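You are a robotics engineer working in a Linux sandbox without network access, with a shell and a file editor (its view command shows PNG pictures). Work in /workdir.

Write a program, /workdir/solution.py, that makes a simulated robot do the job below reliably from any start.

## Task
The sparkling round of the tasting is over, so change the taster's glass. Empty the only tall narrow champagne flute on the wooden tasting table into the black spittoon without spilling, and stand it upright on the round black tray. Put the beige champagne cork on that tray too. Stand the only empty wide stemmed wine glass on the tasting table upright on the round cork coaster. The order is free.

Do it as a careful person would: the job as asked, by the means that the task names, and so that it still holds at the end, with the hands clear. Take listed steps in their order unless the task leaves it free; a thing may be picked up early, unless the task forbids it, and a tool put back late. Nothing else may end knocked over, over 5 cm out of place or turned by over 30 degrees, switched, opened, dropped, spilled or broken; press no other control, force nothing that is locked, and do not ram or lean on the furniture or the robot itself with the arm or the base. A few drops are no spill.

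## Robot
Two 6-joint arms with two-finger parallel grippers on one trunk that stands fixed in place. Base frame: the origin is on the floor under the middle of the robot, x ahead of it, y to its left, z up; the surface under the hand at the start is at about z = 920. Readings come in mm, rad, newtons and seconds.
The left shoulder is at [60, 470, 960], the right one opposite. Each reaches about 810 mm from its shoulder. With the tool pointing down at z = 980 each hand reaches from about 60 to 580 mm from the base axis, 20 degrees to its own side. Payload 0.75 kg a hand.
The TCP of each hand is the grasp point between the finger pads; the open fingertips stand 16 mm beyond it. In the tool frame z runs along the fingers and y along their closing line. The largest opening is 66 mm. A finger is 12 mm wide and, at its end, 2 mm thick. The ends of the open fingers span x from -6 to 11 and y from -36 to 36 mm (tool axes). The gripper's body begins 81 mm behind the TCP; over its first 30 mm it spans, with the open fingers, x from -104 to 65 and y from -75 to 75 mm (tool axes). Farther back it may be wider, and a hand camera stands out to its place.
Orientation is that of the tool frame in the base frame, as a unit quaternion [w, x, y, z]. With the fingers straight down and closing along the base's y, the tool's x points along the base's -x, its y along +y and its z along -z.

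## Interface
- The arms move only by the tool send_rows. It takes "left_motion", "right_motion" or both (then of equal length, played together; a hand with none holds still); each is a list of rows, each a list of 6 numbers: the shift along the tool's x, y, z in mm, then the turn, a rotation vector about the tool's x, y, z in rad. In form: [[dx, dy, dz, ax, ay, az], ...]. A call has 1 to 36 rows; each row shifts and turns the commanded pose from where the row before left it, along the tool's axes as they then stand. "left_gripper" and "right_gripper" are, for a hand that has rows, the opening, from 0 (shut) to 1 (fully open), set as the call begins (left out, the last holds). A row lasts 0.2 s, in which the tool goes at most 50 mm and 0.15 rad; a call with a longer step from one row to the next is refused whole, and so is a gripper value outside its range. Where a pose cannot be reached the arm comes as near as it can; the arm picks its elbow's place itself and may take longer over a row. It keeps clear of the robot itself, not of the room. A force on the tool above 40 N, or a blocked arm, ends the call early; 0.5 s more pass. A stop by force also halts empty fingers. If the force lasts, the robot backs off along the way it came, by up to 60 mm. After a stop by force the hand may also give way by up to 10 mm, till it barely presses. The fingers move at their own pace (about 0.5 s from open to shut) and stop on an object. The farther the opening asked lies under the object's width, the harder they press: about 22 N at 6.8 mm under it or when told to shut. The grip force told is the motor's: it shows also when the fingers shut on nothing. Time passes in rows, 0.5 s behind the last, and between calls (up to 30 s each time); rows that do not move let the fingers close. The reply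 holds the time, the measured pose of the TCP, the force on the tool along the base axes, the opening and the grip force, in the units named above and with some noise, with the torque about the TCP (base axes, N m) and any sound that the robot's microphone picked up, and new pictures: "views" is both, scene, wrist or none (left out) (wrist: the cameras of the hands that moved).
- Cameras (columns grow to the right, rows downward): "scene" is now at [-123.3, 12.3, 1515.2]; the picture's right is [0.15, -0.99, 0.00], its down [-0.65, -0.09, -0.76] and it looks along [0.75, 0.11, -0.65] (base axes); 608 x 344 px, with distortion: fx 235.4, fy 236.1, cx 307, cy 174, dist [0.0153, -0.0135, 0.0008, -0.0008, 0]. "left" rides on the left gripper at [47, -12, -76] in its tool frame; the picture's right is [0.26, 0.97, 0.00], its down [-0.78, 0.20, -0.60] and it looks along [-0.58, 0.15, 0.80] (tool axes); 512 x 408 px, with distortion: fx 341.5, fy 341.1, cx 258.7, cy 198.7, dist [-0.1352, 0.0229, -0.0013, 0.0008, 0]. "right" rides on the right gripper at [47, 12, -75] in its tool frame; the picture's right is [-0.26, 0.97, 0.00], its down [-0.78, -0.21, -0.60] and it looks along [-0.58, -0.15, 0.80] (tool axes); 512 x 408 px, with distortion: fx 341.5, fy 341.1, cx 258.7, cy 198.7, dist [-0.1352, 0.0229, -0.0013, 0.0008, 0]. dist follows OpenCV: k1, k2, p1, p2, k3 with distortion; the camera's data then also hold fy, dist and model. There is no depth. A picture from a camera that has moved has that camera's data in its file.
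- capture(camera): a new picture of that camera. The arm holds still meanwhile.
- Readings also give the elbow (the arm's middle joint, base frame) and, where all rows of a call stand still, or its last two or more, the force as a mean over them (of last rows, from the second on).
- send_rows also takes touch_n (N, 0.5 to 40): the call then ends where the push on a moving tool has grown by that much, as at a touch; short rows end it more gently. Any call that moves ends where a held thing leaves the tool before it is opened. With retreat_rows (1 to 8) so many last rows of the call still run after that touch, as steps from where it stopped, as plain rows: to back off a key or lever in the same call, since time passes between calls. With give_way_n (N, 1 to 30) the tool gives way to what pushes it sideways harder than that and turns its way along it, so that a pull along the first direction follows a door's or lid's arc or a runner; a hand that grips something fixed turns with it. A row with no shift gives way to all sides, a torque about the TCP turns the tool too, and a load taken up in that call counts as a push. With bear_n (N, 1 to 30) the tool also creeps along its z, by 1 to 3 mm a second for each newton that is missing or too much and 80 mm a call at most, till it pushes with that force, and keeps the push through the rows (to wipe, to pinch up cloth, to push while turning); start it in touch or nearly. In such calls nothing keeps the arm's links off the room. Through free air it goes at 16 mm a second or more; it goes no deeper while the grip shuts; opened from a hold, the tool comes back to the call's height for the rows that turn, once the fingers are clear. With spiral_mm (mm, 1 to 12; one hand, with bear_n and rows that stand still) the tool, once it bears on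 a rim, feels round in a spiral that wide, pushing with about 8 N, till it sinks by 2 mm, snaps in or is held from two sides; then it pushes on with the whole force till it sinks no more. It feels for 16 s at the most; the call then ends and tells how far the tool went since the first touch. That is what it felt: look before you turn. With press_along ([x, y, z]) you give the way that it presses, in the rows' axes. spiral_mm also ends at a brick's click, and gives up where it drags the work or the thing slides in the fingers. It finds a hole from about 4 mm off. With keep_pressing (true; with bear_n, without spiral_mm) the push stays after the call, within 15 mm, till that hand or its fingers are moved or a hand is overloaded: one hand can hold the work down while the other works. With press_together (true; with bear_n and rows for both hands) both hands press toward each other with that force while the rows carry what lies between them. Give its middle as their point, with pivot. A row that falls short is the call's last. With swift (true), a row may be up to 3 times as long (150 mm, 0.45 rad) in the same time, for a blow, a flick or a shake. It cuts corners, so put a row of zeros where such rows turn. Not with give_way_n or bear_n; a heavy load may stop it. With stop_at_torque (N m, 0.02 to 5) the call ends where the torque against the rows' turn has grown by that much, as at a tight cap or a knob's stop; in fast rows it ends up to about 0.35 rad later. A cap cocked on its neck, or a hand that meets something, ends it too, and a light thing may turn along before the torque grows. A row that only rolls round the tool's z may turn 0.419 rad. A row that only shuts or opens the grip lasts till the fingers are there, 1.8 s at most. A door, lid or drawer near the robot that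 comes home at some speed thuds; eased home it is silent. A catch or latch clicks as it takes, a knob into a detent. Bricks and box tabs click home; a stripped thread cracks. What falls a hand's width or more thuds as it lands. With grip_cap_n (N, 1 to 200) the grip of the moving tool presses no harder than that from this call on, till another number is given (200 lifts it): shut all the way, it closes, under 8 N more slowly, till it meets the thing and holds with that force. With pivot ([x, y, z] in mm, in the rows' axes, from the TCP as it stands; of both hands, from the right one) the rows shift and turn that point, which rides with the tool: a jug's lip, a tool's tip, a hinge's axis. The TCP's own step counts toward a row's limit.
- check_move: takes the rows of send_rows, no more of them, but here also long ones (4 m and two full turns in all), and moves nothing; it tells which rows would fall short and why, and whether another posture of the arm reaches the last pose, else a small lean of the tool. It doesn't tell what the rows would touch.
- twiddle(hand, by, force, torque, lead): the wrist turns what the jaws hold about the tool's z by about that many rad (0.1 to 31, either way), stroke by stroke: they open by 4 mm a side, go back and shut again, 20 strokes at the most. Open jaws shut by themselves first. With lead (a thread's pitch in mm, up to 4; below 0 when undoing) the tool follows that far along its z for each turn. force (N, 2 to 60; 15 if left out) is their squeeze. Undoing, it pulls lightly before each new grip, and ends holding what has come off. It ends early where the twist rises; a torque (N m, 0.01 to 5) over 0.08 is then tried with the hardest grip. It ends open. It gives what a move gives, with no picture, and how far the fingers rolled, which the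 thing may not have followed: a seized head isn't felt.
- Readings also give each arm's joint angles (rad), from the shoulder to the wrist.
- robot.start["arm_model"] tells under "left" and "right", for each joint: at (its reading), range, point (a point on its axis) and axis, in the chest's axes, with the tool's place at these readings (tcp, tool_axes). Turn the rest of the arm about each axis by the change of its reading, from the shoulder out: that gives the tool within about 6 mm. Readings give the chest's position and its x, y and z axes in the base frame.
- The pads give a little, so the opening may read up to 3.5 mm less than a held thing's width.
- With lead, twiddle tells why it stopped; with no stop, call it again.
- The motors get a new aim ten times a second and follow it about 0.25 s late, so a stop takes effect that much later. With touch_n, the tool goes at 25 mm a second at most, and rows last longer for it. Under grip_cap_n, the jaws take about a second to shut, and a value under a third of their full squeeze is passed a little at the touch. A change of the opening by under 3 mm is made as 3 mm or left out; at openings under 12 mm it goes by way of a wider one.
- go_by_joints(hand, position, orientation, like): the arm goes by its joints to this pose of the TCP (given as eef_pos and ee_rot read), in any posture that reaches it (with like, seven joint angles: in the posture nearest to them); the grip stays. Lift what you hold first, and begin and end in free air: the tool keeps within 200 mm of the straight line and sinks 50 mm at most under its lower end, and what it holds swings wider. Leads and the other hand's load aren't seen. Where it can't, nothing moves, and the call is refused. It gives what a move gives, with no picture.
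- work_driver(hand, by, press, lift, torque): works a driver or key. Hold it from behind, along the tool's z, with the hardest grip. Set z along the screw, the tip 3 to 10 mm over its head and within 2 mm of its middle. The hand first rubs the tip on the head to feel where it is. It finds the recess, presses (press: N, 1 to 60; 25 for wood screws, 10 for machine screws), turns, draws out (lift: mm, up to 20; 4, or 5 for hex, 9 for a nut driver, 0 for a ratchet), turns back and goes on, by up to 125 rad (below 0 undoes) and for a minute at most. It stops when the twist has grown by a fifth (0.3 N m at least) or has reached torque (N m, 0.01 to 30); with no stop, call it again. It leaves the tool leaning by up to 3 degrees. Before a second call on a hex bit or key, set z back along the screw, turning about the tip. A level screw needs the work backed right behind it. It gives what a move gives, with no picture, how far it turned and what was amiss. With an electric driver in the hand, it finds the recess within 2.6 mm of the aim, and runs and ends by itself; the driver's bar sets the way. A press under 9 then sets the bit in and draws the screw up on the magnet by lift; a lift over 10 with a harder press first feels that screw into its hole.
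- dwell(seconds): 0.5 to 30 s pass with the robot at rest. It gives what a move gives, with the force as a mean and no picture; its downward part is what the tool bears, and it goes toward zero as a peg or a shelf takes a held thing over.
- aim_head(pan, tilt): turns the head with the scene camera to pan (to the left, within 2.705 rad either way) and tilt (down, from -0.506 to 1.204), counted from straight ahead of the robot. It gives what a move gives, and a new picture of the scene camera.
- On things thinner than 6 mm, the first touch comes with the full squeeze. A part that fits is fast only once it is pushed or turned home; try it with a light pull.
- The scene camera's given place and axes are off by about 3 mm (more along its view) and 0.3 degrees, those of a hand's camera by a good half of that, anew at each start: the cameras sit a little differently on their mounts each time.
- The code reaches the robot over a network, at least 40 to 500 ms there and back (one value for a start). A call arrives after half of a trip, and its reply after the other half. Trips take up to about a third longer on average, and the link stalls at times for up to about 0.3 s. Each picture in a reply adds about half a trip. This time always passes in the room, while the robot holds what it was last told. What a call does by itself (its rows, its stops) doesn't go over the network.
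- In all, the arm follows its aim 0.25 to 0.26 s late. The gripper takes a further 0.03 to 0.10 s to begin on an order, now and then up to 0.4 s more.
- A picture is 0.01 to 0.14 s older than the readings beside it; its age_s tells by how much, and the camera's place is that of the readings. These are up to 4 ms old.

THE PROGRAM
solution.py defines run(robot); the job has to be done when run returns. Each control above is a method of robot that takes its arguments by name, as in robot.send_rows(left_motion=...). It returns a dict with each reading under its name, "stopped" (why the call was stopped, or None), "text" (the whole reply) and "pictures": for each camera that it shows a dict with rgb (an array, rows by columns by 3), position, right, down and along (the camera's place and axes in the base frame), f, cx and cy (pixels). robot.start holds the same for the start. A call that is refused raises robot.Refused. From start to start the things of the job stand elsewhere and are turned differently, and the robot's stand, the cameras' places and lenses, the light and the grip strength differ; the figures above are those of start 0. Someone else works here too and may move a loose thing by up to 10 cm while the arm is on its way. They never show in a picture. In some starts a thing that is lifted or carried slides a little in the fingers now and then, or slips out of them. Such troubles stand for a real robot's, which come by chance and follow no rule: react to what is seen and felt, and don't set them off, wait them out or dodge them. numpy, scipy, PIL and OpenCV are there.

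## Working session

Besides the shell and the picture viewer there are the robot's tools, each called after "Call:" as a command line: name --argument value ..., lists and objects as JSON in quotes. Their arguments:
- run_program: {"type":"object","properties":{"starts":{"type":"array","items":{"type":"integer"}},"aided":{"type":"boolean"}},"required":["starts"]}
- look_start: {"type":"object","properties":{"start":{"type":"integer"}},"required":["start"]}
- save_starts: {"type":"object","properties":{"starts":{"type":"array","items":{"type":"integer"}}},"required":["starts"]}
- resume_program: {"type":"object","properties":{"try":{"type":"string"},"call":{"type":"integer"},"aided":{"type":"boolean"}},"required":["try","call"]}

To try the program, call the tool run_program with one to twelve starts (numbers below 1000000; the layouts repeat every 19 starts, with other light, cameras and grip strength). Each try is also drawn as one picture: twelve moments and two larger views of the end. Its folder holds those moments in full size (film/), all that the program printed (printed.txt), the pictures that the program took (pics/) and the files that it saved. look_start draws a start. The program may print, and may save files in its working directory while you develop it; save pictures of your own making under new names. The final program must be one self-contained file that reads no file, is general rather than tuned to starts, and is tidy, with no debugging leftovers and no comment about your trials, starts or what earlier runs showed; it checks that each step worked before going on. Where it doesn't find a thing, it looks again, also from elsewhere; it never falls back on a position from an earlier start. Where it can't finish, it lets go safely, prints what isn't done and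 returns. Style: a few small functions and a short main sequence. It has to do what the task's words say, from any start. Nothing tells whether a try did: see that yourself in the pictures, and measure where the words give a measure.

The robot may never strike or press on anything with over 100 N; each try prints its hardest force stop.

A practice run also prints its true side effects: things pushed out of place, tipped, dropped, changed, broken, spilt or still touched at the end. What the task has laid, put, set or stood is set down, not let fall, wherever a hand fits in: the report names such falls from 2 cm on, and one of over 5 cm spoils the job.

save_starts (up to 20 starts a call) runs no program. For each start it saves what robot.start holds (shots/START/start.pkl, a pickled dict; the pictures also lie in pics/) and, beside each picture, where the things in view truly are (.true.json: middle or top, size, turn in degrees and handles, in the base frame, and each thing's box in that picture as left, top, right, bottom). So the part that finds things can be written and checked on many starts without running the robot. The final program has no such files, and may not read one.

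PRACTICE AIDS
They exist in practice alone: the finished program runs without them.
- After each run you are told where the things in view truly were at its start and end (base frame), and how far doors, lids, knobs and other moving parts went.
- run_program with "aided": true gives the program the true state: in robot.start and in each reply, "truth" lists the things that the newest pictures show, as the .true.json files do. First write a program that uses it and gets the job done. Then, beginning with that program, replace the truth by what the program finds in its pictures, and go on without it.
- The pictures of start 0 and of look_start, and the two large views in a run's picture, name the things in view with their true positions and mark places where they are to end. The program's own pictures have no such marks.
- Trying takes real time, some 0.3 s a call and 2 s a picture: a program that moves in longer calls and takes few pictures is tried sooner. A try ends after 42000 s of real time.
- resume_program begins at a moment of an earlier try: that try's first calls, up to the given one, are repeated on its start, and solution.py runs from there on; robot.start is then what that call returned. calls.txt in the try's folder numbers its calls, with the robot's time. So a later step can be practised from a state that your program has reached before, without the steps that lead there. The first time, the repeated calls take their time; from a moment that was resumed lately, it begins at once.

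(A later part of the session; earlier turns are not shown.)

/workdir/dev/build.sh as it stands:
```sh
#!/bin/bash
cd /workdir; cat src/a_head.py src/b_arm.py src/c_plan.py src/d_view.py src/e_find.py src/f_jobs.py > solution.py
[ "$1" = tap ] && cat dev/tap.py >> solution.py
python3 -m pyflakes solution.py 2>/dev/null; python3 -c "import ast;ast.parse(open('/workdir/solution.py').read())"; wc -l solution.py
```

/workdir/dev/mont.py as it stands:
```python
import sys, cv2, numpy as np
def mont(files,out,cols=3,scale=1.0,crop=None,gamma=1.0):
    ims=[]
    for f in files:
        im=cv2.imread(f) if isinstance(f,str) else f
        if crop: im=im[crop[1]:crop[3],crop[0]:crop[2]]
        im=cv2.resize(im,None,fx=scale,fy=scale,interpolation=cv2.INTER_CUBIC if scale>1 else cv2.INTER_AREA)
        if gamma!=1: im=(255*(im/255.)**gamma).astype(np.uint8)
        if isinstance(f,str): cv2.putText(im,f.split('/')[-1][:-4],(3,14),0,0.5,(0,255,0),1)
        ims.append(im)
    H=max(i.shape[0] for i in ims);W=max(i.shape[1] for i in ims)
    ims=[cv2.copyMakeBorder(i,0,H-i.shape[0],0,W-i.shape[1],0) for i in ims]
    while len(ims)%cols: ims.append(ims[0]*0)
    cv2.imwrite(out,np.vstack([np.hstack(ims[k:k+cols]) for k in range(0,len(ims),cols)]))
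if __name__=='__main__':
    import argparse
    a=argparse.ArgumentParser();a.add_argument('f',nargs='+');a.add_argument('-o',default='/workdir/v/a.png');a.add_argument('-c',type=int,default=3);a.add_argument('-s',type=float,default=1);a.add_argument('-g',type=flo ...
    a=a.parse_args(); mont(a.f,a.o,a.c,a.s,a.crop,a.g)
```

Call:
run_program --starts '[222,223,224,225,227,228]'

```text
start 222: the program ran to its end; ended at 718 s after 250 calls; force stops 0; side effects: none; picture: runs/031_start222/film.png
truly, at the start (base frame, mm): champagne flute middle [321.0, -26.0, 1028.0], turned 11.0 degrees; spittoon middle [534.0, 53.0, 1003.0], turned 139.0 degrees; round tray middle [473.0, -241.0, 932.0], turned -90.0 degrees; champagne cork middle [288.0, -176.0, 944.0], turned 151.0 degrees; white wine glass middle [382.0, 249.0, 1026.0], turned 145.0 degrees; coaster middle [320.0, 97.0, 923.0], turned -162.0 degrees; jar lid middle [564.0, 514.0, 981.0], turned -101.0 degrees; jar lid middle [566.0, 436.0, 981.0], turned -92.0 degrees; jar lid middle [564.0, 358.0, 981.0], turned -94.0 degrees; aroma jar middle [564.0, 514.0, 952.0], turned -101.0 degrees; aroma jar middle [566.0, 436.0, 952.0], turned -92.0 degrees; dark chocolate middle [559.0, -510.0, 933.0], turned -157.0 degrees; dark chocolate middle [571.0, -480.0, 933.0], turned 109.0 degrees; aroma jar middle [564.0, 358.0, 952.0], turned -94.0 degrees; small dish middle [580.0, -501.0, 930.0], turned -90.0 degrees; jar lid middle [560.0, 280.0, 981.0], turned -87.0 degrees
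truly, at the end (base frame, mm): champagne flute middle [448.0, -198.0, 1032.0], turned -26.0 degrees; spittoon middle [534.0, 53.0, 1003.0], turned 140.0 degrees; round tray middle [473.0, -241.0, 932.0], turned -90.0 degrees; champagne cork middle [430.0, -313.0, 948.0], turned 116.0 degrees; white wine glass middle [327.0, 96.0, 1032.0], turned 126.0 degrees; coaster middle [321.0, 96.0, 923.0], turned -161.0 degrees; jar lid middle [564.0, 514.0, 981.0], turned -101.0 degrees; jar lid middle [566.0, 436.0, 981.0], turned -92.0 degrees; jar lid middle [564.0, 358.0, 981.0], turned -94.0 degrees; aroma jar middle [564.0, 514.0, 952.0], turned -101.0 degrees; aroma jar middle [566.0, 436.0, 952.0], turned -92.0 degrees; dark chocolate middle [559.0, -510.0, 933.0], turned -157.0 degrees; dark chocolate middle [571.0, -480.0, 933.0], turned 109.0 degrees; jar lid middle [560.0, 280.0, 981.0], turned -87.0 degrees; aroma jar middle [564.0, 358.0, 952.0], turned -94.0 degrees; small dish middle [580.0, -501.0, 930.0], turned -90.0 degrees
truly, parts that move: right table drawer slides from 0 (shut) to 340 (open) mm: 0 at the start, 0 to 0 on the way, 0 at the end; left table drawer slides from 0 (shut) to 340 (open) mm: 0 at the start, 0 to 0 on the way, 0 at the end
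Not done: nothing - not found: nothing

start 223: the program ran to its end; ended at 762 s after 260 calls; force stops 0; side effects: none; picture: runs/031_start223/film.png
truly, at the start (base frame, mm): champagne flute middle [445.0, 149.0, 1028.0], turned -165.0 degrees; spittoon middle [633.0, 177.0, 1003.0], turned 5.0 degrees; round tray middle [573.0, -96.0, 932.0], turned -82.0 degrees; champagne cork middle [320.0, 94.0, 944.0], turned -6.0 degrees; white wine glass middle [452.0, 413.0, 1026.0], turned -65.0 degrees; coaster middle [314.0, 300.0, 923.0], turned -178.0 degrees; jar lid middle [560.0, 436.0, 981.0], turned -87.0 degrees; jar lid middle [564.0, 514.0, 981.0], turned -94.0 degrees; jar lid middle [562.0, 358.0, 981.0], turned -96.0 degrees; aroma jar middle [560.0, 436.0, 952.0], turned -87.0 degrees; jar lid middle [566.0, 592.0, 981.0], turned -92.0 degrees; aroma jar middle [564.0, 514.0, 952.0], turned -94.0 degrees; aroma jar middle [562.0, 358.0, 952.0], turned -96.0 degrees; tumbler middle [570.0, -580.0, 966.0], turned -90.0 degrees; dark chocolate middle [559.0, -354.0, 933.0], turned -157.0 degrees; aroma jar middle [566.0, 592.0, 952.0], turned -92.0 degrees
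truly, at the end (base frame, mm): champagne flute middle [548.0, -50.0, 1032.0], turned -173.0 degrees; spittoon middle [633.0, 177.0, 1003.0], turned 5.0 degrees; round tray middle [573.0, -96.0, 932.0], turned -82.0 degrees; champagne cork middle [532.0, -160.0, 948.0], turned -58.0 degrees; white wine glass middle [318.0, 301.0, 1032.0], turned -97.0 degrees; coaster middle [315.0, 299.0, 923.0], turned -178.0 degrees; jar lid middle [560.0, 436.0, 981.0], turned -87.0 degrees; jar lid middle [564.0, 514.0, 981.0], turned -94.0 degrees; jar lid middle [562.0, 358.0, 981.0], turned -96.0 degrees; jar lid middle [566.0, 592.0, 981.0], turned -92.0 degrees; aroma jar middle [560.0, 436.0, 952.0], turned -87.0 degrees; aroma jar middle [564.0, 514.0, 952.0], turned -94.0 degrees; tumbler middle [570.0, -580.0, 966.0], turned -90.0 degrees; aroma jar middle [562.0, 358.0, 952.0], turned -96.0 degrees; aroma jar middle [566.0, 592.0, 952.0], turned -92.0 degrees; jar lid middle [564.0, 670.0, 981.0], turned -101.0 degrees
truly, parts that move: left table drawer slides from 0 (shut) to 340 (open) mm: 0 at the start, 0 to 0 on the way, 0 at the end; right table drawer slides from 0 (shut) to 340 (open) mm: 0 at the start, 0 to 0 on the way, 0 at the end
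Not done: nothing - not found: nothing

start 224: the program ran to its end; ended at 775 s after 259 calls; force stops 0; side effects: none; picture: runs/031_start224/film.png
truly, at the start (base frame, mm): champagne flute middle [352.0, 185.0, 1028.0], turned 30.0 degrees; spittoon middle [649.0, 157.0, 1003.0], turned 102.0 degrees; round tray middle [523.0, -120.0, 932.0], turned -90.0 degrees; champagne cork middle [317.0, -7.0, 944.0], turned 31.0 degrees; white wine glass middle [519.0, 325.0, 1026.0], turned -94.0 degrees; coaster middle [370.0, 317.0, 923.0], turned -177.0 degrees; jar lid middle [614.0, 479.0, 981.0], turned -94.0 degrees; jar lid middle [610.0, 401.0, 981.0], turned -87.0 degrees; jar lid middle [616.0, 557.0, 981.0], turned -92.0 degrees; aroma jar middle [614.0, 479.0, 952.0], turned -94.0 degrees; aroma jar middle [610.0, 401.0, 952.0], turned -87.0 degrees; jar lid middle [612.0, 323.0, 981.0], turned -96.0 degrees; aroma jar middle [616.0, 557.0, 952.0], turned -92.0 degrees; dark chocolate middle [609.0, -389.0, 933.0], turned -157.0 degrees; jar lid middle [614.0, 635.0, 981.0], turned -101.0 degrees; aroma jar middle [612.0, 323.0, 952.0], turned -96.0 degrees
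truly, at the end (base frame, mm): champagne flute middle [538.0, -65.0, 1032.0], turned 24.0 degrees; spittoon middle [649.0, 157.0, 1003.0], turned 102.0 degrees; round tray middle [523.0, -120.0, 932.0], turned -90.0 degrees; champagne cork middle [449.0, -159.0, 948.0], turned 21.0 degrees; white wine glass middle [369.0, 317.0, 1032.0], turned -121.0 degrees; coaster middle [370.0, 317.0, 923.0], turned -177.0 degrees; jar lid middle [614.0, 479.0, 981.0], turned -94.0 degrees; jar lid middle [610.0, 401.0, 981.0], turned -87.0 degrees; jar lid middle [616.0, 557.0, 981.0], turned -92.0 degrees; aroma jar middle [614.0, 479.0, 952.0], turned -94.0 degrees; jar lid middle [612.0, 323.0, 981.0], turned -96.0 degrees; jar lid middle [614.0, 635.0, 981.0], turned -101.0 degrees; aroma jar middle [610.0, 401.0, 952.0], turned -87.0 degrees; aroma jar middle [616.0, 557.0, 952.0], turned -92.0 degrees; dark chocolate middle [609.0, -389.0, 933.0], turned -157.0 degrees; aroma jar middle [612.0, 323.0, 952.0], turned -96.0 degrees
truly, parts that move: left table drawer slides from 0 (shut) to 340 (open) mm: 0 at the start, 0 to 0 on the way, 0 at the end; right table drawer slides from 0 (shut) to 340 (open) mm: 0 at the start, 0 to 0 on the way, 0 at the end
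Not done: nothing - not found: nothing

start 225: the program ran to its end; ended at 731 s after 261 calls; force stops 0; side effects: none; picture: runs/031_start225/film.png
truly, at the start (base frame, mm): champagne flute middle [471.0, 221.0, 1028.0], turned 7.0 degrees; spittoon middle [643.0, 266.0, 1003.0], turned 166.0 degrees; round tray middle [487.0, -19.0, 932.0], turned -92.0 degrees; champagne cork middle [266.0, 131.0, 944.0], turned 61.0 degrees; white wine glass middle [450.0, 346.0, 1026.0], turned 1.0 degrees; coaster middle [312.0, 363.0, 923.0], turned 50.0 degrees; jar lid middle [560.0, 503.0, 981.0], turned -87.0 degrees; jar lid middle [562.0, 425.0, 981.0], turned -96.0 degrees; jar lid middle [564.0, 581.0, 981.0], turned -94.0 degrees; aroma jar middle [560.0, 503.0, 952.0], turned -87.0 degrees; aroma jar middle [562.0, 425.0, 952.0], turned -96.0 degrees; tumbler middle [570.0, -580.0, 966.0], turned -90.0 degrees; aroma jar middle [564.0, 581.0, 952.0], turned -94.0 degrees; jar lid middle [566.0, 659.0, 981.0], turned -92.0 degrees; dark chocolate middle [559.0, -287.0, 933.0], turned -157.0 degrees; aroma jar middle [566.0, 659.0, 952.0], turned -92.0 degrees
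truly, at the end (base frame, mm): champagne flute middle [522.0, -15.0, 1032.0], turned -3.0 degrees; spittoon middle [643.0, 266.0, 1003.0], turned 166.0 degrees; round tray middle [487.0, -19.0, 932.0], turned -92.0 degrees; champagne cork middle [415.0, 26.0, 948.0], turned 43.0 degrees; white wine glass middle [312.0, 363.0, 1032.0], turned 2.0 degrees; coaster middle [313.0, 363.0, 923.0], turned 50.0 degrees; jar lid middle [560.0, 503.0, 981.0], turned -87.0 degrees; jar lid middle [562.0, 425.0, 981.0], turned -96.0 degrees; jar lid middle [564.0, 581.0, 981.0], turned -94.0 degrees; aroma jar middle [560.0, 503.0, 952.0], turned -87.0 degrees; aroma jar middle [562.0, 425.0, 952.0], turned -96.0 degrees; tumbler middle [570.0, -580.0, 966.0], turned -90.0 degrees; aroma jar middle [564.0, 581.0, 952.0], turned -94.0 degrees; jar lid middle [566.0, 659.0, 981.0], turned -92.0 degrees; dark chocolate middle [559.0, -287.0, 933.0], turned -157.0 degrees; aroma jar middle [566.0, 659.0, 952.0], turned -92.0 degrees
truly, parts that move: left table drawer slides from 0 (shut) to 340 (open) mm: 0 at the start, 0 to 0 on the way, 0 at the end; right table drawer slides from 0 (shut) to 340 (open) mm: 0 at the start, 0 to 0 on the way, 0 at the end
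Not done: nothing - not found: nothing

start 227: the program ran to its end; ended at 823 s after 307 calls; force stops 0; side effects: none; picture: runs/031_start227/film.png
truly, at the start (base frame, mm): champagne flute middle [440.0, -124.0, 1028.0], turned 154.0 degrees; spittoon middle [622.0, -128.0, 1003.0], turned -73.0 degrees; round tray middle [526.0, -392.0, 932.0], turned 179.0 degrees; champagne cork middle [270.0, -129.0, 944.0], turned 79.0 degrees; white wine glass middle [429.0, 106.0, 1026.0], turned -40.0 degrees; coaster middle [289.0, 21.0, 923.0], turned -162.0 degrees; jar lid middle [564.0, 387.0, 981.0], turned -101.0 degrees; aroma jar middle [564.0, 387.0, 952.0], turned -101.0 degrees; jar lid middle [566.0, 309.0, 981.0], turned -92.0 degrees; aroma jar middle [566.0, 309.0, 952.0], turned -92.0 degrees; dark chocolate middle [571.0, -607.0, 933.0], turned 109.0 degrees; dark chocolate middle [559.0, -637.0, 933.0], turned -157.0 degrees; small dish middle [580.0, -628.0, 930.0], turned -90.0 degrees; jar lid middle [564.0, 231.0, 981.0], turned -94.0 degrees; right table drawer middle [464.0, -528.0, 799.0], slid to 0.0 (shut 0.0, open 340.0); dark chocolate middle [601.0, -619.0, 933.0], turned 23.0 degrees
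truly, at the end (base frame, mm): champagne flute middle [542.0, -353.0, 1032.0], turned 163.0 degrees; spittoon middle [622.0, -128.0, 1003.0], turned -73.0 degrees; round tray middle [526.0, -392.0, 932.0], turned 179.0 degrees; champagne cork middle [457.0, -432.0, 948.0], turned 17.0 degrees; white wine glass middle [292.0, 18.0, 1032.0], turned -53.0 degrees; coaster middle [289.0, 20.0, 923.0], turned -163.0 degrees; jar lid middle [564.0, 387.0, 981.0], turned -101.0 degrees; jar lid middle [566.0, 309.0, 981.0], turned -92.0 degrees; aroma jar middle [564.0, 387.0, 952.0], turned -101.0 degrees; aroma jar middle [566.0, 309.0, 952.0], turned -92.0 degrees; dark chocolate middle [571.0, -607.0, 933.0], turned 109.0 degrees; jar lid middle [564.0, 231.0, 981.0], turned -94.0 degrees; dark chocolate middle [559.0, -637.0, 933.0], turned -157.0 degrees; small dish middle [580.0, -628.0, 930.0], turned -90.0 degrees; dark chocolate middle [601.0, -619.0, 933.0], turned 23.0 degrees; dark chocolate middle [589.0, -649.0, 933.0], turned -66.0 degrees
truly, parts that move: right table drawer slides from 0 (shut) to 340 (open) mm: 0 at the start, 0 to 0 on the way, 0 at the end; left table drawer slides from 0 (shut) to 340 (open) mm: 0 at the start, 0 to 0 on the way, 0 at the end
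Trouble: the full flute has slipped in the fingers
Not done: nothing - not found: nothing

start 228: the program ran to its end; ended at 702 s after 255 calls; force stops 0; side effects: none; picture: runs/031_start228/film.png
truly, at the start (base frame, mm): champagne flute middle [394.0, 142.0, 1028.0], turned -23.0 degrees; spittoon middle [641.0, 201.0, 1003.0], turned 77.0 degrees; round tray middle [491.0, -110.0, 932.0], turned -90.0 degrees; champagne cork middle [303.0, 19.0, 944.0], turned -179.0 degrees; white wine glass middle [487.0, 303.0, 1026.0], turned 10.0 degrees; coaster middle [348.0, 303.0, 923.0], turned 174.0 degrees; jar lid middle [582.0, 489.0, 981.0], turned -94.0 degrees; jar lid middle [578.0, 411.0, 981.0], turned -87.0 degrees; jar lid middle [584.0, 567.0, 981.0], turned -92.0 degrees; aroma jar middle [582.0, 489.0, 952.0], turned -94.0 degrees; aroma jar middle [578.0, 411.0, 952.0], turned -87.0 degrees; jar lid middle [580.0, 333.0, 981.0], turned -96.0 degrees; aroma jar middle [584.0, 567.0, 952.0], turned -92.0 degrees; dark chocolate middle [577.0, -379.0, 933.0], turned -157.0 degrees; jar lid middle [582.0, 645.0, 981.0], turned -101.0 degrees; aroma jar middle [580.0, 333.0, 952.0], turned -96.0 degrees
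truly, at the end (base frame, mm): champagne flute middle [524.0, -91.0, 1032.0], turned -42.0 degrees; spittoon middle [641.0, 201.0, 1003.0], turned 77.0 degrees; round tray middle [491.0, -110.0, 932.0], turned -90.0 degrees; champagne cork middle [408.0, -104.0, 948.0], turned 147.0 degrees; white wine glass middle [355.0, 303.0, 1032.0], turned 8.0 degrees; coaster middle [349.0, 302.0, 923.0], turned 174.0 degrees; jar lid middle [582.0, 489.0, 981.0], turned -94.0 degrees; jar lid middle [578.0, 411.0, 981.0], turned -87.0 degrees; jar lid middle [584.0, 567.0, 981.0], turned -92.0 degrees; jar lid middle [580.0, 333.0, 981.0], turned -96.0 degrees; aroma jar middle [582.0, 489.0, 952.0], turned -94.0 degrees; aroma jar middle [578.0, 411.0, 952.0], turned -87.0 degrees; jar lid middle [582.0, 645.0, 981.0], turned -101.0 degrees; aroma jar middle [584.0, 567.0, 952.0], turned -92.0 degrees; aroma jar middle [580.0, 333.0, 952.0], turned -96.0 degrees; dark chocolate middle [577.0, -379.0, 933.0], turned -157.0 degrees
truly, parts that move: right table drawer slides from 0 (shut) to 340 (open) mm: 0 at the start, 0 to 0 on the way, 0 at the end; left table drawer slides from 0 (shut) to 340 (open) mm: 0 at the start, 0 to 0 on the way, 0 at the end
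Not done: nothing - not found: nothing
```

```bash
cd /workdir; cmp solution.py dev/solution_031.py && echo same; cat dev/emptied.py; python3 dev/emptied.py 031
```

```text
same
import sys,glob,os; sys.path.insert(0,'/workdir/dev')
from mont import mont
import cv2
ims=[]
for run in [r for p in sys.argv[1:] for r in sorted(glob.glob(f'/workdir/runs/{p}*'))]:
    P=sorted(glob.glob(run+'/pics/*.png')); sc=['scene' in p for p in P]
    k=[i for i in range(3,len(P)-3) if sc[i] and sc[i+3] and not sc[i+1] and not sc[i+2] and P[i+1].split('_')[-1]!=P[i+2].split('_')[-1]]
    for f in ([P[k[0]-2],P[k[0]+1]] if k else [P[-1]]*2):
        im=cv2.imread(f); cv2.putText(im,os.path.basename(run)[4:]+' '+os.path.basename(f)[:-4],(5,30),0,0.9,(0,255,0),2); ims.append(im)
mont(ims,'/workdir/v/a.png',6,0.55,gamma=0.8)
```

View /workdir/v/a.png

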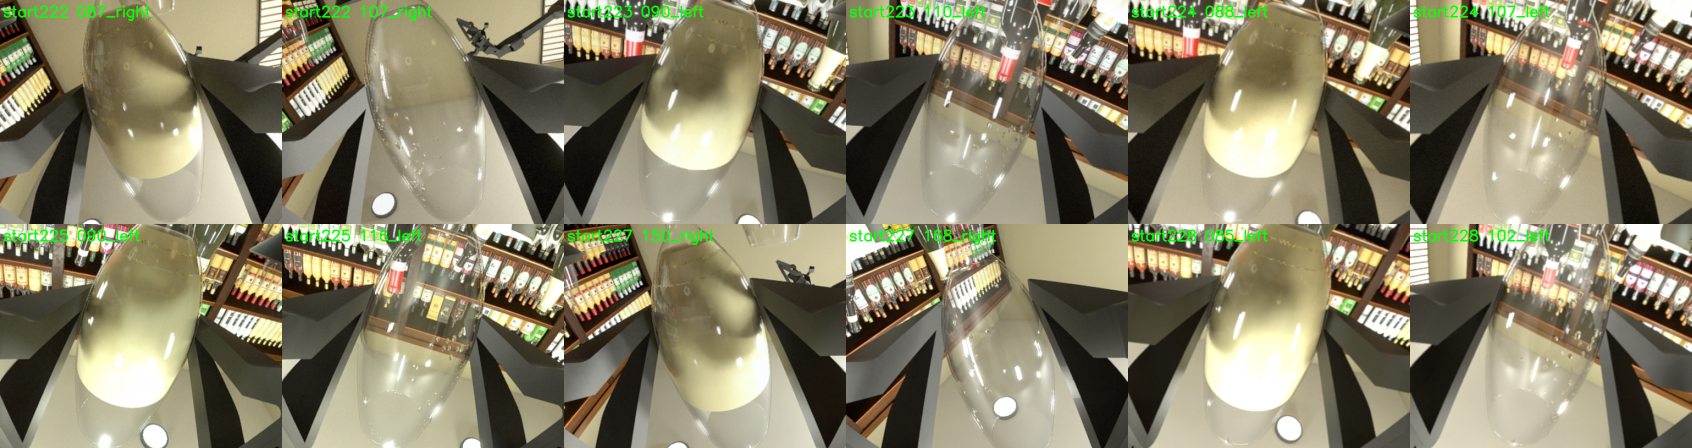

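Call:
run_program --starts '[226,229,230,231,235,236]'

```text
start 226: the program ran to its end; ended at 729 s after 260 calls; force stops 0; side effects: none; picture: runs/032_start226/film.png
truly, at the start (base frame, mm): champagne flute middle [389.0, 155.0, 1028.0], turned -158.0 degrees; spittoon middle [584.0, 261.0, 1003.0], turned 4.0 degrees; round tray middle [469.0, -65.0, 932.0], turned -95.0 degrees; champagne cork middle [282.0, 150.0, 944.0], turned -52.0 degrees; white wine glass middle [419.0, 312.0, 1026.0], turned 161.0 degrees; coaster middle [285.0, 290.0, 923.0], turned -162.0 degrees; jar lid middle [519.0, 461.0, 981.0], turned -87.0 degrees; jar lid middle [523.0, 539.0, 981.0], turned -94.0 degrees; jar lid middle [521.0, 383.0, 981.0], turned -96.0 degrees; aroma jar middle [519.0, 461.0, 952.0], turned -87.0 degrees; aroma jar middle [523.0, 539.0, 952.0], turned -94.0 degrees; aroma jar middle [521.0, 383.0, 952.0], turned -96.0 degrees; jar lid middle [525.0, 617.0, 981.0], turned -92.0 degrees; aroma jar middle [525.0, 617.0, 952.0], turned -92.0 degrees; dark chocolate middle [518.0, -329.0, 933.0], turned -157.0 degrees; dark chocolate middle [548.0, -341.0, 933.0], turned -66.0 degrees
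truly, at the end (base frame, mm): champagne flute middle [518.0, -4.0, 1032.0], turned -179.0 degrees; spittoon middle [584.0, 261.0, 1003.0], turned 4.0 degrees; round tray middle [469.0, -65.0, 932.0], turned -95.0 degrees; champagne cork middle [463.0, -61.0, 948.0], turned -46.0 degrees; white wine glass middle [296.0, 288.0, 1032.0], turned 159.0 degrees; coaster middle [288.0, 288.0, 923.0], turned -162.0 degrees; jar lid middle [519.0, 461.0, 981.0], turned -87.0 degrees; jar lid middle [523.0, 539.0, 981.0], turned -94.0 degrees; jar lid middle [521.0, 383.0, 981.0], turned -96.0 degrees; aroma jar middle [519.0, 461.0, 952.0], turned -87.0 degrees; jar lid middle [525.0, 617.0, 981.0], turned -92.0 degrees; aroma jar middle [523.0, 539.0, 952.0], turned -94.0 degrees; aroma jar middle [521.0, 383.0, 952.0], turned -96.0 degrees; aroma jar middle [525.0, 617.0, 952.0], turned -92.0 degrees; jar lid middle [523.0, 695.0, 981.0], turned -101.0 degrees; dark chocolate middle [518.0, -329.0, 933.0], turned -157.0 degrees
truly, parts that move: right table drawer slides from 0 (shut) to 340 (open) mm: 0 at the start, 0 to 0 on the way, 0 at the end; left table drawer slides from 0 (shut) to 340 (open) mm: 0 at the start, 0 to 0 on the way, 0 at the end
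Not done: nothing - not found: nothing

start 229: the program ran to its end; ended at 730 s after 260 calls; force stops 0; side effects: none; picture: runs/032_start229/film.png
truly, at the start (base frame, mm): champagne flute middle [395.0, 118.0, 1028.0], turned -114.0 degrees; spittoon middle [612.0, 205.0, 1003.0], turned 174.0 degrees; round tray middle [560.0, -107.0, 932.0], turned -9.0 degrees; champagne cork middle [305.0, 75.0, 944.0], turned -68.0 degrees; white wine glass middle [459.0, 271.0, 1026.0], turned -1.0 degrees; coaster middle [349.0, 230.0, 923.0], turned -90.0 degrees; jar lid middle [582.0, 489.0, 981.0], turned -94.0 degrees; jar lid middle [579.0, 411.0, 981.0], turned -87.0 degrees; jar lid middle [585.0, 567.0, 981.0], turned -92.0 degrees; aroma jar middle [582.0, 489.0, 952.0], turned -94.0 degrees; aroma jar middle [579.0, 411.0, 952.0], turned -87.0 degrees; jar lid middle [581.0, 333.0, 981.0], turned -96.0 degrees; aroma jar middle [585.0, 567.0, 952.0], turned -92.0 degrees; dark chocolate middle [578.0, -379.0, 933.0], turned -157.0 degrees; jar lid middle [583.0, 645.0, 981.0], turned -101.0 degrees; aroma jar middle [581.0, 333.0, 952.0], turned -96.0 degrees
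truly, at the end (base frame, mm): champagne flute middle [547.0, -74.0, 1032.0], turned -115.0 degrees; spittoon middle [612.0, 205.0, 1003.0], turned 174.0 degrees; round tray middle [560.0, -107.0, 932.0], turned -9.0 degrees; champagne cork middle [521.0, -179.0, 948.0], turned -78.0 degrees; white wine glass middle [351.0, 229.0, 1032.0], turned -18.0 degrees; coaster middle [350.0, 230.0, 923.0], turned -90.0 degrees; jar lid middle [582.0, 489.0, 981.0], turned -94.0 degrees; jar lid middle [579.0, 411.0, 981.0], turned -87.0 degrees; jar lid middle [585.0, 567.0, 981.0], turned -92.0 degrees; jar lid middle [581.0, 333.0, 981.0], turned -96.0 degrees; aroma jar middle [582.0, 489.0, 952.0], turned -94.0 degrees; aroma jar middle [579.0, 411.0, 952.0], turned -87.0 degrees; jar lid middle [583.0, 645.0, 981.0], turned -101.0 degrees; aroma jar middle [585.0, 567.0, 952.0], turned -92.0 degrees; dark chocolate middle [578.0, -379.0, 933.0], turned -157.0 degrees; aroma jar middle [581.0, 333.0, 952.0], turned -96.0 degrees
truly, parts that move: right table drawer slides from 0 (shut) to 340 (open) mm: 0 at the start, 0 to 0 on the way, 0 at the end; left table drawer slides from 0 (shut) to 340 (open) mm: 0 at the start, 0 to 0 on the way, 0 at the end
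Not done: nothing - not found: nothing

start 230: the program ran to its end; ended at 763 s after 261 calls; force stops 0; side effects: none; picture: runs/032_start230/film.png
truly, at the start (base frame, mm): champagne flute middle [433.0, 197.0, 1028.0], turned -79.0 degrees; spittoon middle [635.0, 204.0, 1003.0], turned 22.0 degrees; round tray middle [403.0, -58.0, 932.0], turned 2.0 degrees; champagne cork middle [306.0, 169.0, 944.0], turned 172.0 degrees; white wine glass middle [424.0, 407.0, 1026.0], turned -33.0 degrees; coaster middle [287.0, 273.0, 923.0], turned -160.0 degrees; jar lid middle [560.0, 433.0, 981.0], turned -87.0 degrees; jar lid middle [564.0, 511.0, 981.0], turned -94.0 degrees; jar lid middle [562.0, 355.0, 981.0], turned -96.0 degrees; aroma jar middle [560.0, 433.0, 952.0], turned -87.0 degrees; jar lid middle [566.0, 589.0, 981.0], turned -92.0 degrees; aroma jar middle [564.0, 511.0, 952.0], turned -94.0 degrees; aroma jar middle [562.0, 355.0, 952.0], turned -96.0 degrees; aroma jar middle [566.0, 589.0, 952.0], turned -92.0 degrees; dark chocolate middle [559.0, -357.0, 933.0], turned -157.0 degrees; jar lid middle [564.0, 667.0, 981.0], turned -101.0 degrees
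truly, at the end (base frame, mm): champagne flute middle [339.0, -20.0, 1033.0], turned -92.0 degrees; spittoon middle [635.0, 204.0, 1003.0], turned 22.0 degrees; round tray middle [404.0, -59.0, 932.0], turned 2.0 degrees; champagne cork middle [422.0, -87.0, 948.0], turned 126.0 degrees; white wine glass middle [289.0, 275.0, 1032.0], turned -78.0 degrees; coaster middle [288.0, 272.0, 923.0], turned -160.0 degrees; jar lid middle [560.0, 433.0, 981.0], turned -87.0 degrees; jar lid middle [564.0, 511.0, 981.0], turned -94.0 degrees; jar lid middle [562.0, 355.0, 981.0], turned -96.0 degrees; jar lid middle [566.0, 589.0, 981.0], turned -92.0 degrees; aroma jar middle [560.0, 433.0, 952.0], turned -87.0 degrees; aroma jar middle [564.0, 511.0, 952.0], turned -94.0 degrees; aroma jar middle [562.0, 355.0, 952.0], turned -96.0 degrees; aroma jar middle [566.0, 589.0, 952.0], turned -92.0 degrees; jar lid middle [564.0, 667.0, 981.0], turned -101.0 degrees; dark chocolate middle [559.0, -357.0, 933.0], turned -157.0 degrees
truly, parts that move: right table drawer slides from 0 (shut) to 340 (open) mm: 0 at the start, 0 to 0 on the way, 0 at the end; left table drawer slides from 0 (shut) to 340 (open) mm: 0 at the start, 0 to 0 on the way, 0 at the end
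Not done: nothing - not found: nothing

start 231: the program ran to its end; ended at 693 s after 256 calls; force stops 0; side effects: none; picture: runs/032_start231/film.png
truly, at the start (base frame, mm): champagne flute middle [337.0, 57.0, 1028.0], turned -59.0 degrees; spittoon middle [505.0, 25.0, 1003.0], turned 87.0 degrees; round tray middle [496.0, -255.0, 932.0], turned 91.0 degrees; champagne cork middle [361.0, -44.0, 944.0], turned -69.0 degrees; white wine glass middle [425.0, 258.0, 1026.0], turned -173.0 degrees; coaster middle [290.0, 190.0, 923.0], turned 61.0 degrees; jar lid middle [564.0, 498.0, 981.0], turned -101.0 degrees; jar lid middle [566.0, 420.0, 981.0], turned -92.0 degrees; aroma jar middle [564.0, 498.0, 952.0], turned -101.0 degrees; jar lid middle [564.0, 342.0, 981.0], turned -94.0 degrees; aroma jar middle [566.0, 420.0, 952.0], turned -92.0 degrees; dark chocolate middle [559.0, -526.0, 933.0], turned -157.0 degrees; dark chocolate middle [571.0, -496.0, 933.0], turned 109.0 degrees; aroma jar middle [564.0, 342.0, 952.0], turned -94.0 degrees; small dish middle [580.0, -517.0, 930.0], turned -90.0 degrees; dark chocolate middle [589.0, -538.0, 933.0], turned -66.0 degrees
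truly, at the end (base frame, mm): champagne flute middle [453.0, -312.0, 1032.0], turned -64.0 degrees; spittoon middle [505.0, 25.0, 1003.0], turned 87.0 degrees; round tray middle [496.0, -255.0, 932.0], turned 91.0 degrees; champagne cork middle [513.0, -220.0, 948.0], turned -91.0 degrees; white wine glass middle [294.0, 185.0, 1032.0], turned 171.0 degrees; coaster middle [291.0, 189.0, 923.0], turned 62.0 degrees; jar lid middle [564.0, 498.0, 981.0], turned -101.0 degrees; jar lid middle [566.0, 420.0, 981.0], turned -92.0 degrees; jar lid middle [564.0, 342.0, 981.0], turned -94.0 degrees; aroma jar middle [564.0, 498.0, 952.0], turned -101.0 degrees; aroma jar middle [566.0, 420.0, 952.0], turned -92.0 degrees; dark chocolate middle [559.0, -526.0, 933.0], turned -157.0 degrees; dark chocolate middle [571.0, -496.0, 933.0], turned 109.0 degrees; aroma jar middle [564.0, 342.0, 952.0], turned -94.0 degrees; jar lid middle [560.0, 264.0, 981.0], turned -87.0 degrees; small dish middle [580.0, -517.0, 930.0], turned -90.0 degrees
truly, parts that move: right table drawer slides from 0 (shut) to 340 (open) mm: 0 at the start, 0 to 0 on the way, 0 at the end; left table drawer slides from 0 (shut) to 340 (open) mm: 0 at the start, 0 to 0 on the way, 0 at the end
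Not done: nothing - not found: nothing

start 235: the program ran to its end; ended at 793 s after 265 calls; force stops 0; side effects: none; picture: runs/032_start235/film.png
truly, at the start (base frame, mm): champagne flute middle [432.0, 103.0, 1028.0], turned 37.0 degrees; spittoon middle [598.0, 128.0, 1003.0], turned 89.0 degrees; round tray middle [527.0, -141.0, 932.0], turned 171.0 degrees; champagne cork middle [307.0, 26.0, 944.0], turned 118.0 degrees; white wine glass middle [431.0, 289.0, 1026.0], turned 82.0 degrees; coaster middle [305.0, 226.0, 923.0], turned -4.0 degrees; jar lid middle [564.0, 441.0, 981.0], turned -94.0 degrees; jar lid middle [566.0, 519.0, 981.0], turned -92.0 degrees; jar lid middle [560.0, 363.0, 981.0], turned -87.0 degrees; aroma jar middle [564.0, 441.0, 952.0], turned -94.0 degrees; jar lid middle [564.0, 597.0, 981.0], turned -101.0 degrees; aroma jar middle [566.0, 519.0, 952.0], turned -92.0 degrees; dark chocolate middle [559.0, -427.0, 933.0], turned -157.0 degrees; aroma jar middle [560.0, 363.0, 952.0], turned -87.0 degrees; dark chocolate middle [571.0, -397.0, 933.0], turned 109.0 degrees; aroma jar middle [564.0, 597.0, 952.0], turned -101.0 degrees
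truly, at the end (base frame, mm): champagne flute middle [515.0, -104.0, 1032.0], turned 23.0 degrees; spittoon middle [598.0, 128.0, 1003.0], turned 89.0 degrees; round tray middle [527.0, -141.0, 932.0], turned 171.0 degrees; champagne cork middle [491.0, -204.0, 948.0], turned 104.0 degrees; white wine glass middle [310.0, 229.0, 1032.0], turned 67.0 degrees; coaster middle [305.0, 226.0, 923.0], turned -4.0 degrees; jar lid middle [564.0, 441.0, 981.0], turned -94.0 degrees; jar lid middle [566.0, 519.0, 981.0], turned -92.0 degrees; jar lid middle [560.0, 363.0, 981.0], turned -87.0 degrees; jar lid middle [564.0, 597.0, 981.0], turned -101.0 degrees; aroma jar middle [564.0, 441.0, 952.0], turned -94.0 degrees; aroma jar middle [566.0, 519.0, 952.0], turned -92.0 degrees; aroma jar middle [560.0, 363.0, 952.0], turned -87.0 degrees; dark chocolate middle [559.0, -427.0, 933.0], turned -157.0 degrees; jar lid middle [562.0, 285.0, 981.0], turned -96.0 degrees; aroma jar middle [564.0, 597.0, 952.0], turned -101.0 degrees
truly, parts that move: right table drawer slides from 0 (shut) to 340 (open) mm: 0 at the start, 0 to 0 on the way, 0 at the end; left table drawer slides from 0 (shut) to 340 (open) mm: 0 at the start, 0 to 0 on the way, 0 at the end
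Not done: nothing - not found: nothing

start 236: the program ran to its end; ended at 1284 s after 448 calls; force stops 0; side effects: none; picture: runs/032_start236/film.png
truly, at the start (base frame, mm): champagne flute middle [286.0, 46.0, 1028.0], turned 171.0 degrees; spittoon middle [561.0, 76.0, 1003.0], turned 79.0 degrees; round tray middle [505.0, -191.0, 932.0], turned 93.0 degrees; champagne cork middle [260.0, -105.0, 944.0], turned 5.0 degrees; white wine glass middle [408.0, 395.0, 1026.0], turned 58.0 degrees; coaster middle [397.0, 162.0, 923.0], turned -164.0 degrees; jar lid middle [564.0, 431.0, 981.0], turned -94.0 degrees; jar lid middle [566.0, 509.0, 981.0], turned -92.0 degrees; jar lid middle [560.0, 353.0, 981.0], turned -87.0 degrees; jar lid middle [564.0, 587.0, 981.0], turned -101.0 degrees; aroma jar middle [564.0, 431.0, 952.0], turned -94.0 degrees; aroma jar middle [566.0, 509.0, 952.0], turned -92.0 degrees; dark chocolate middle [559.0, -437.0, 933.0], turned -157.0 degrees; aroma jar middle [560.0, 353.0, 952.0], turned -87.0 degrees; dark chocolate middle [571.0, -407.0, 933.0], turned 109.0 degrees; aroma jar middle [564.0, 587.0, 952.0], turned -101.0 degrees
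truly, at the end (base frame, mm): champagne flute middle [463.0, -179.0, 1033.0], turned 126.0 degrees; spittoon middle [564.0, 74.0, 1003.0], turned 76.0 degrees; round tray middle [505.0, -191.0, 932.0], turned 93.0 degrees; champagne cork middle [546.0, -188.0, 948.0], turned -10.0 degrees; white wine glass middle [387.0, 158.0, 1032.0], turned -24.0 degrees; coaster middle [397.0, 161.0, 923.0], turned -165.0 degrees; jar lid middle [564.0, 431.0, 981.0], turned -94.0 degrees; jar lid middle [566.0, 509.0, 981.0], turned -92.0 degrees; jar lid middle [560.0, 353.0, 981.0], turned -87.0 degrees; jar lid middle [564.0, 587.0, 981.0], turned -101.0 degrees; aroma jar middle [564.0, 431.0, 952.0], turned -94.0 degrees; aroma jar middle [566.0, 509.0, 952.0], turned -92.0 degrees; dark chocolate middle [559.0, -437.0, 933.0], turned -157.0 degrees; aroma jar middle [560.0, 353.0, 952.0], turned -87.0 degrees; aroma jar middle [564.0, 587.0, 952.0], turned -101.0 degrees; jar lid middle [562.0, 277.0, 981.0], turned -96.0 degrees
truly, parts that move: right table drawer slides from 0 (shut) to 340 (open) mm: 0 at the start, 0 to 0 on the way, 0 at the end; left table drawer slides from 0 (shut) to 340 (open) mm: 0 at the start, 0 to 0 on the way, 0 at the end
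Trouble: the full flute has slipped in the fingers
Trouble: the full flute has slipped in the fingers
Not done: nothing - not found: nothing
```

```bash
cd /workdir; python3 dev/emptied.py 032; cat runs/032_start236/printed.txt; ls runs/032_start236/pics | tr '\n' ' ' | cut -c1-3000
```

```text
Trouble: the full flute has slipped in the fingers
Trouble: the full flute has slipped in the fingers
Not done: nothing - not found: nothing
000_left.json 000_left.png 000_right.json 000_right.png 000_scene.json 000_scene.png 002_left.json 002_left.png 007_left.json 007_left.png 010_left.json 010_left.png 013_left.json 013_left.png 016_left.json 016_left.png 020_right.json 020_right.png 025_right.json 025_right.png 028_right.json 028_right.png 031_right.json 031_right.png 034_right.json 034_right.png 039_left.json 039_left.png 041_left.json 041_left.png 044_left.json 044_left.png 046_left.json 046_left.png 049_left.json 049_left.png 054_right.json 054_right.png 056_right.json 056_right.png 059_right.json 059_right.png 061_right.json 061_right.png 063_right.json 063_right.png 067_scene.json 067_scene.png 075_right.json 075_right.png 077_right.json 077_right.png 085_right.json 085_right.png 090_right.json 090_right.png 092_left.json 092_left.png 095_scene.json 095_scene.png 119_left.json 119_left.png 121_left.json 121_left.png 124_left.json 124_left.png 126_left.json 126_left.png 128_left.json 128_left.png 132_right.json 132_right.png 134_right.json 134_right.png 136_right.json 136_right.png 139_right.json 139_right.png 141_right.json 141_right.png 143_scene.json 143_scene.png 152_right.json 152_right.png 155_right.json 155_right.png 163_right.json 163_right.png 167_right.json 167_right.png 190_left.json 190_left.png 192_left.json 192_left.png 194_left.json 194_left.png 196_left.json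 196_left.png 198_left.json 198_left.png 202_right.json 202_right.png 204_right.json 204_right.png 206_right.json 206_right.png 208_right.json 208_right.png 210_right.json 210_right.png 212_scene.json 212_scene.png 219_right.json 219_right.png 222_right.json 222_right.png 227_right.json 227_right.png 231_right.json 231_right.png 255_left.json 255_left.png 257_left.json 257_left.png 259_left.json 259_left.png 262_left.json 262_left.png 264_left.json 264_left.png 267_right.json 267_right.png 269_right.json 269_right.png 271_right.json 271_right.png 273_right.json 273_right.png 276_right.json 276_right.png 278_scene.json 278_scene.png 285_right.json 285_right.png 288_right.json 288_right.png 293_right.json 293_right.png 296_right.json 296_right.png 298_left.json 298_left.png 301_scene.json 301_scene.png 303_right.json 303_right.png 305_left.json 305_left.png 307_scene.json 307_scene.png 324_right.json 324_right.png 326_left.json 326_left.png 328_scene.json 328_scene.png 349_left.json 349_left.png 352_left.json 352_left.png 354_left.json 354_left.png 356_left.json 356_left.png 358_left.json 358_left.png 361_right.json 361_right.png 363_right.json 363_right.png 365_right.json 365_right.png 367_right.json 367_right.png 369_right.json 369_right.png 372_scene.json 372_scene.png 380_left.json 380_left.png 385_left.json 385_left.png 390_left.json 390_left.png 392_left.json 392_left.png 394_right.json 394_right.png 396_scene.json 396_scene.png 411_left.json 411_left.png 413_left.json 413_left.png 415_left.json 415_left.png 417_left.json 417_left.png 419_left.json 419_left.png 423_right.json 423_right.png 425_right.json
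```

View /workdir/v/a.png

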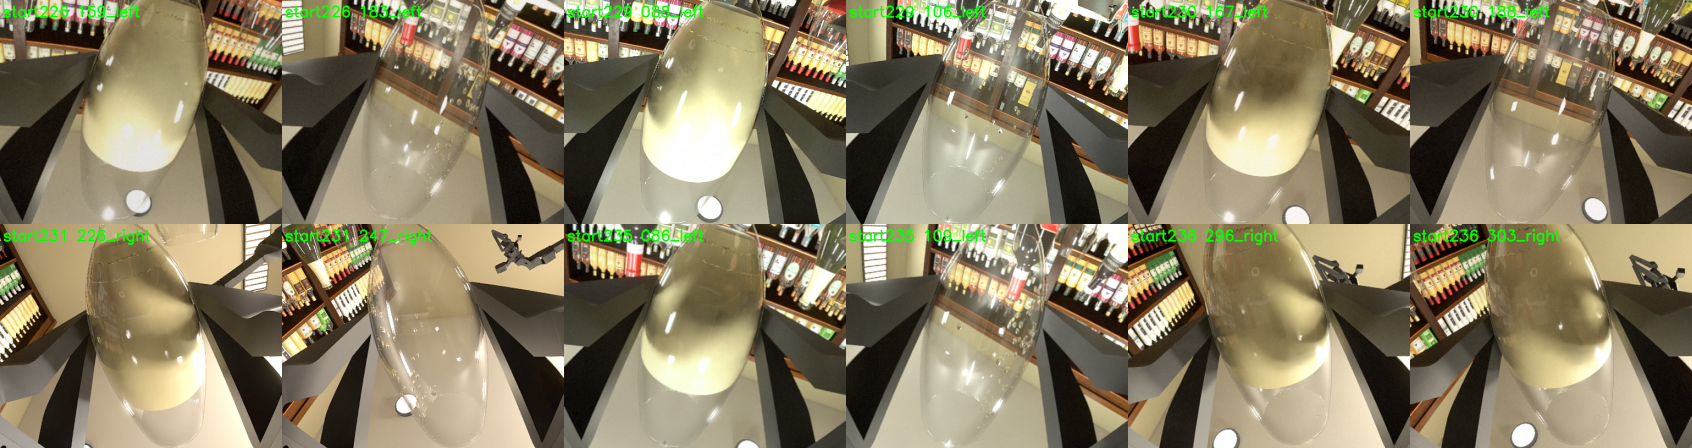

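View /workdir/runs/032_start236/film.png

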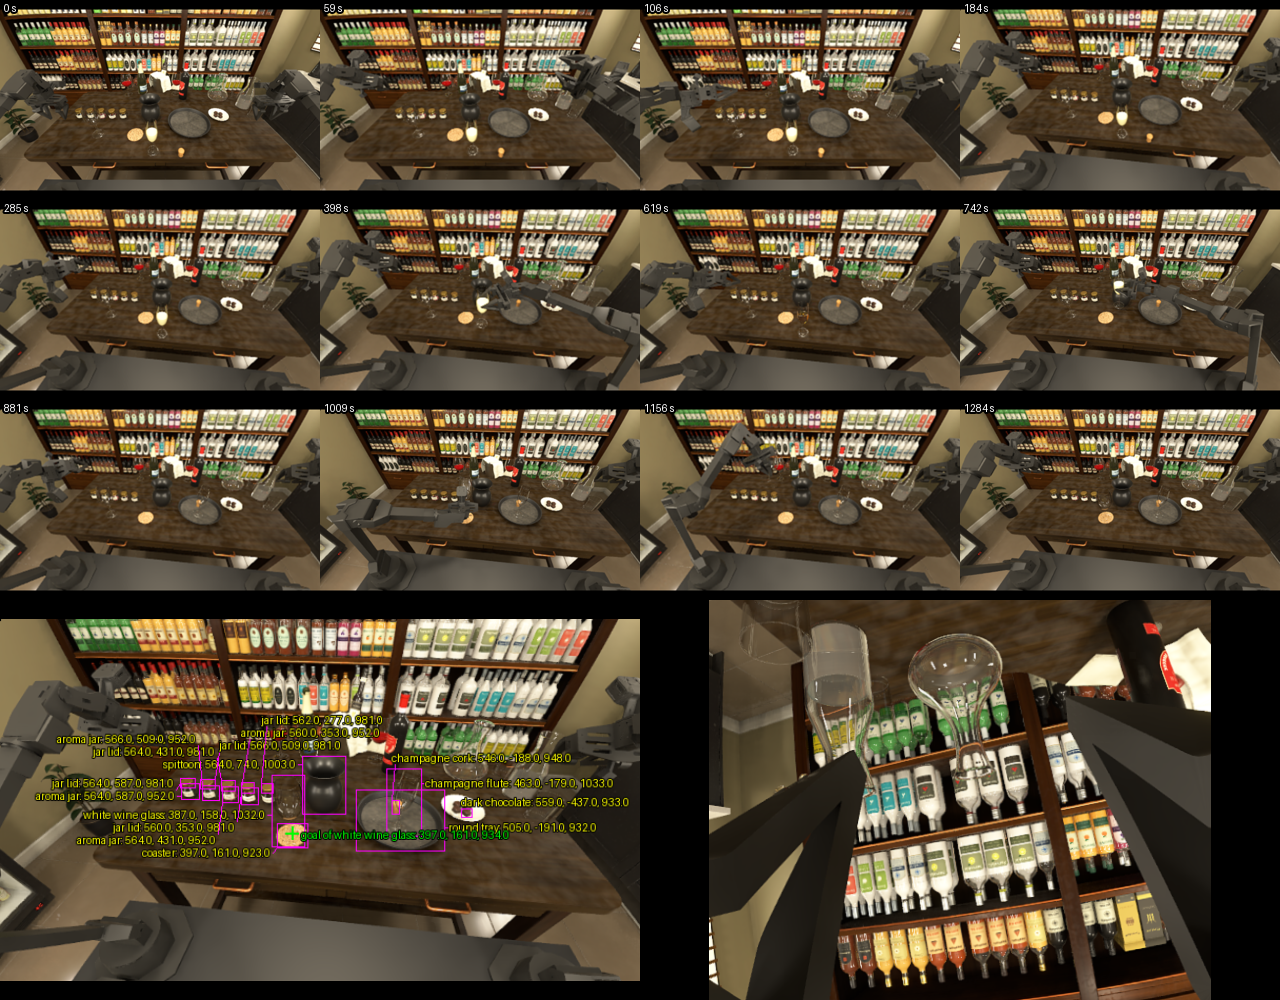

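```bash
cd /workdir; python3 - <<'E'
import sys,cv2; sys.path.insert(0,'dev')
from mont import mont
ims=[]
for n in ['163_right','227_right','293_right','296_right','303_right','324_right','301_scene','307_scene','328_scene']:
    im=cv2.imread(f'runs/032_start236/pics/{n}.png')
    if 'scene' in n: im=cv2.resize(im[80:284,190:446],(512,408),interpolation=cv2.INTER_CUBIC)
    cv2.putText(im,n,(5,30),0,0.9,(0,255,0),2); ims.append(im)
mont(ims,'v/a.png',3,0.85,gamma=0.8)
E
```

```text
(no output)
```

View /workdir/v/a.png

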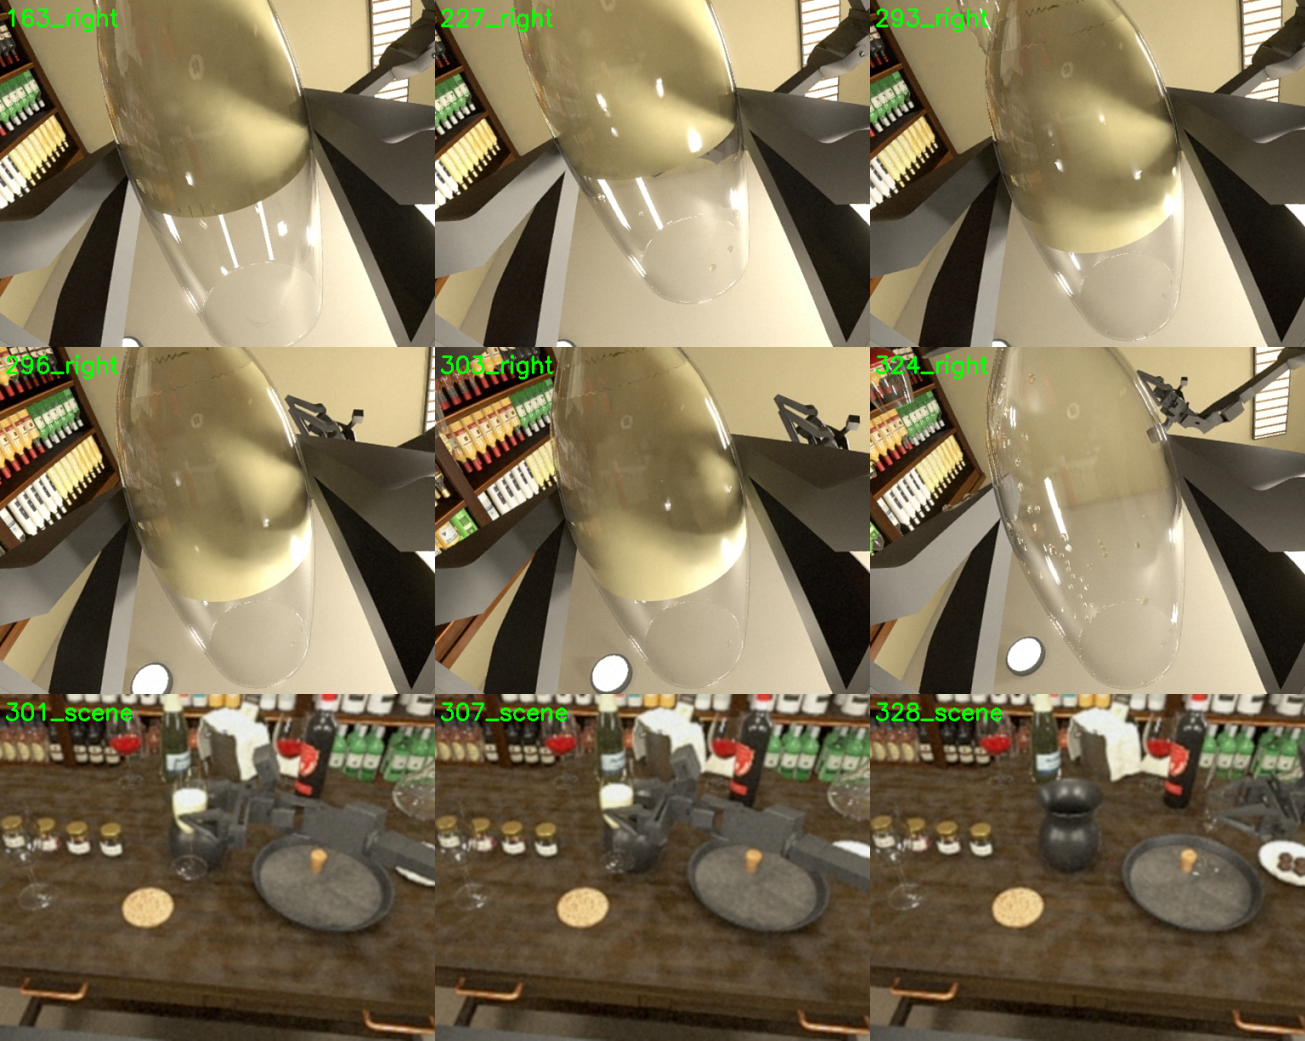

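```bash
cd /workdir; dev/build.sh tap
```

```text
1089 solution.py
```

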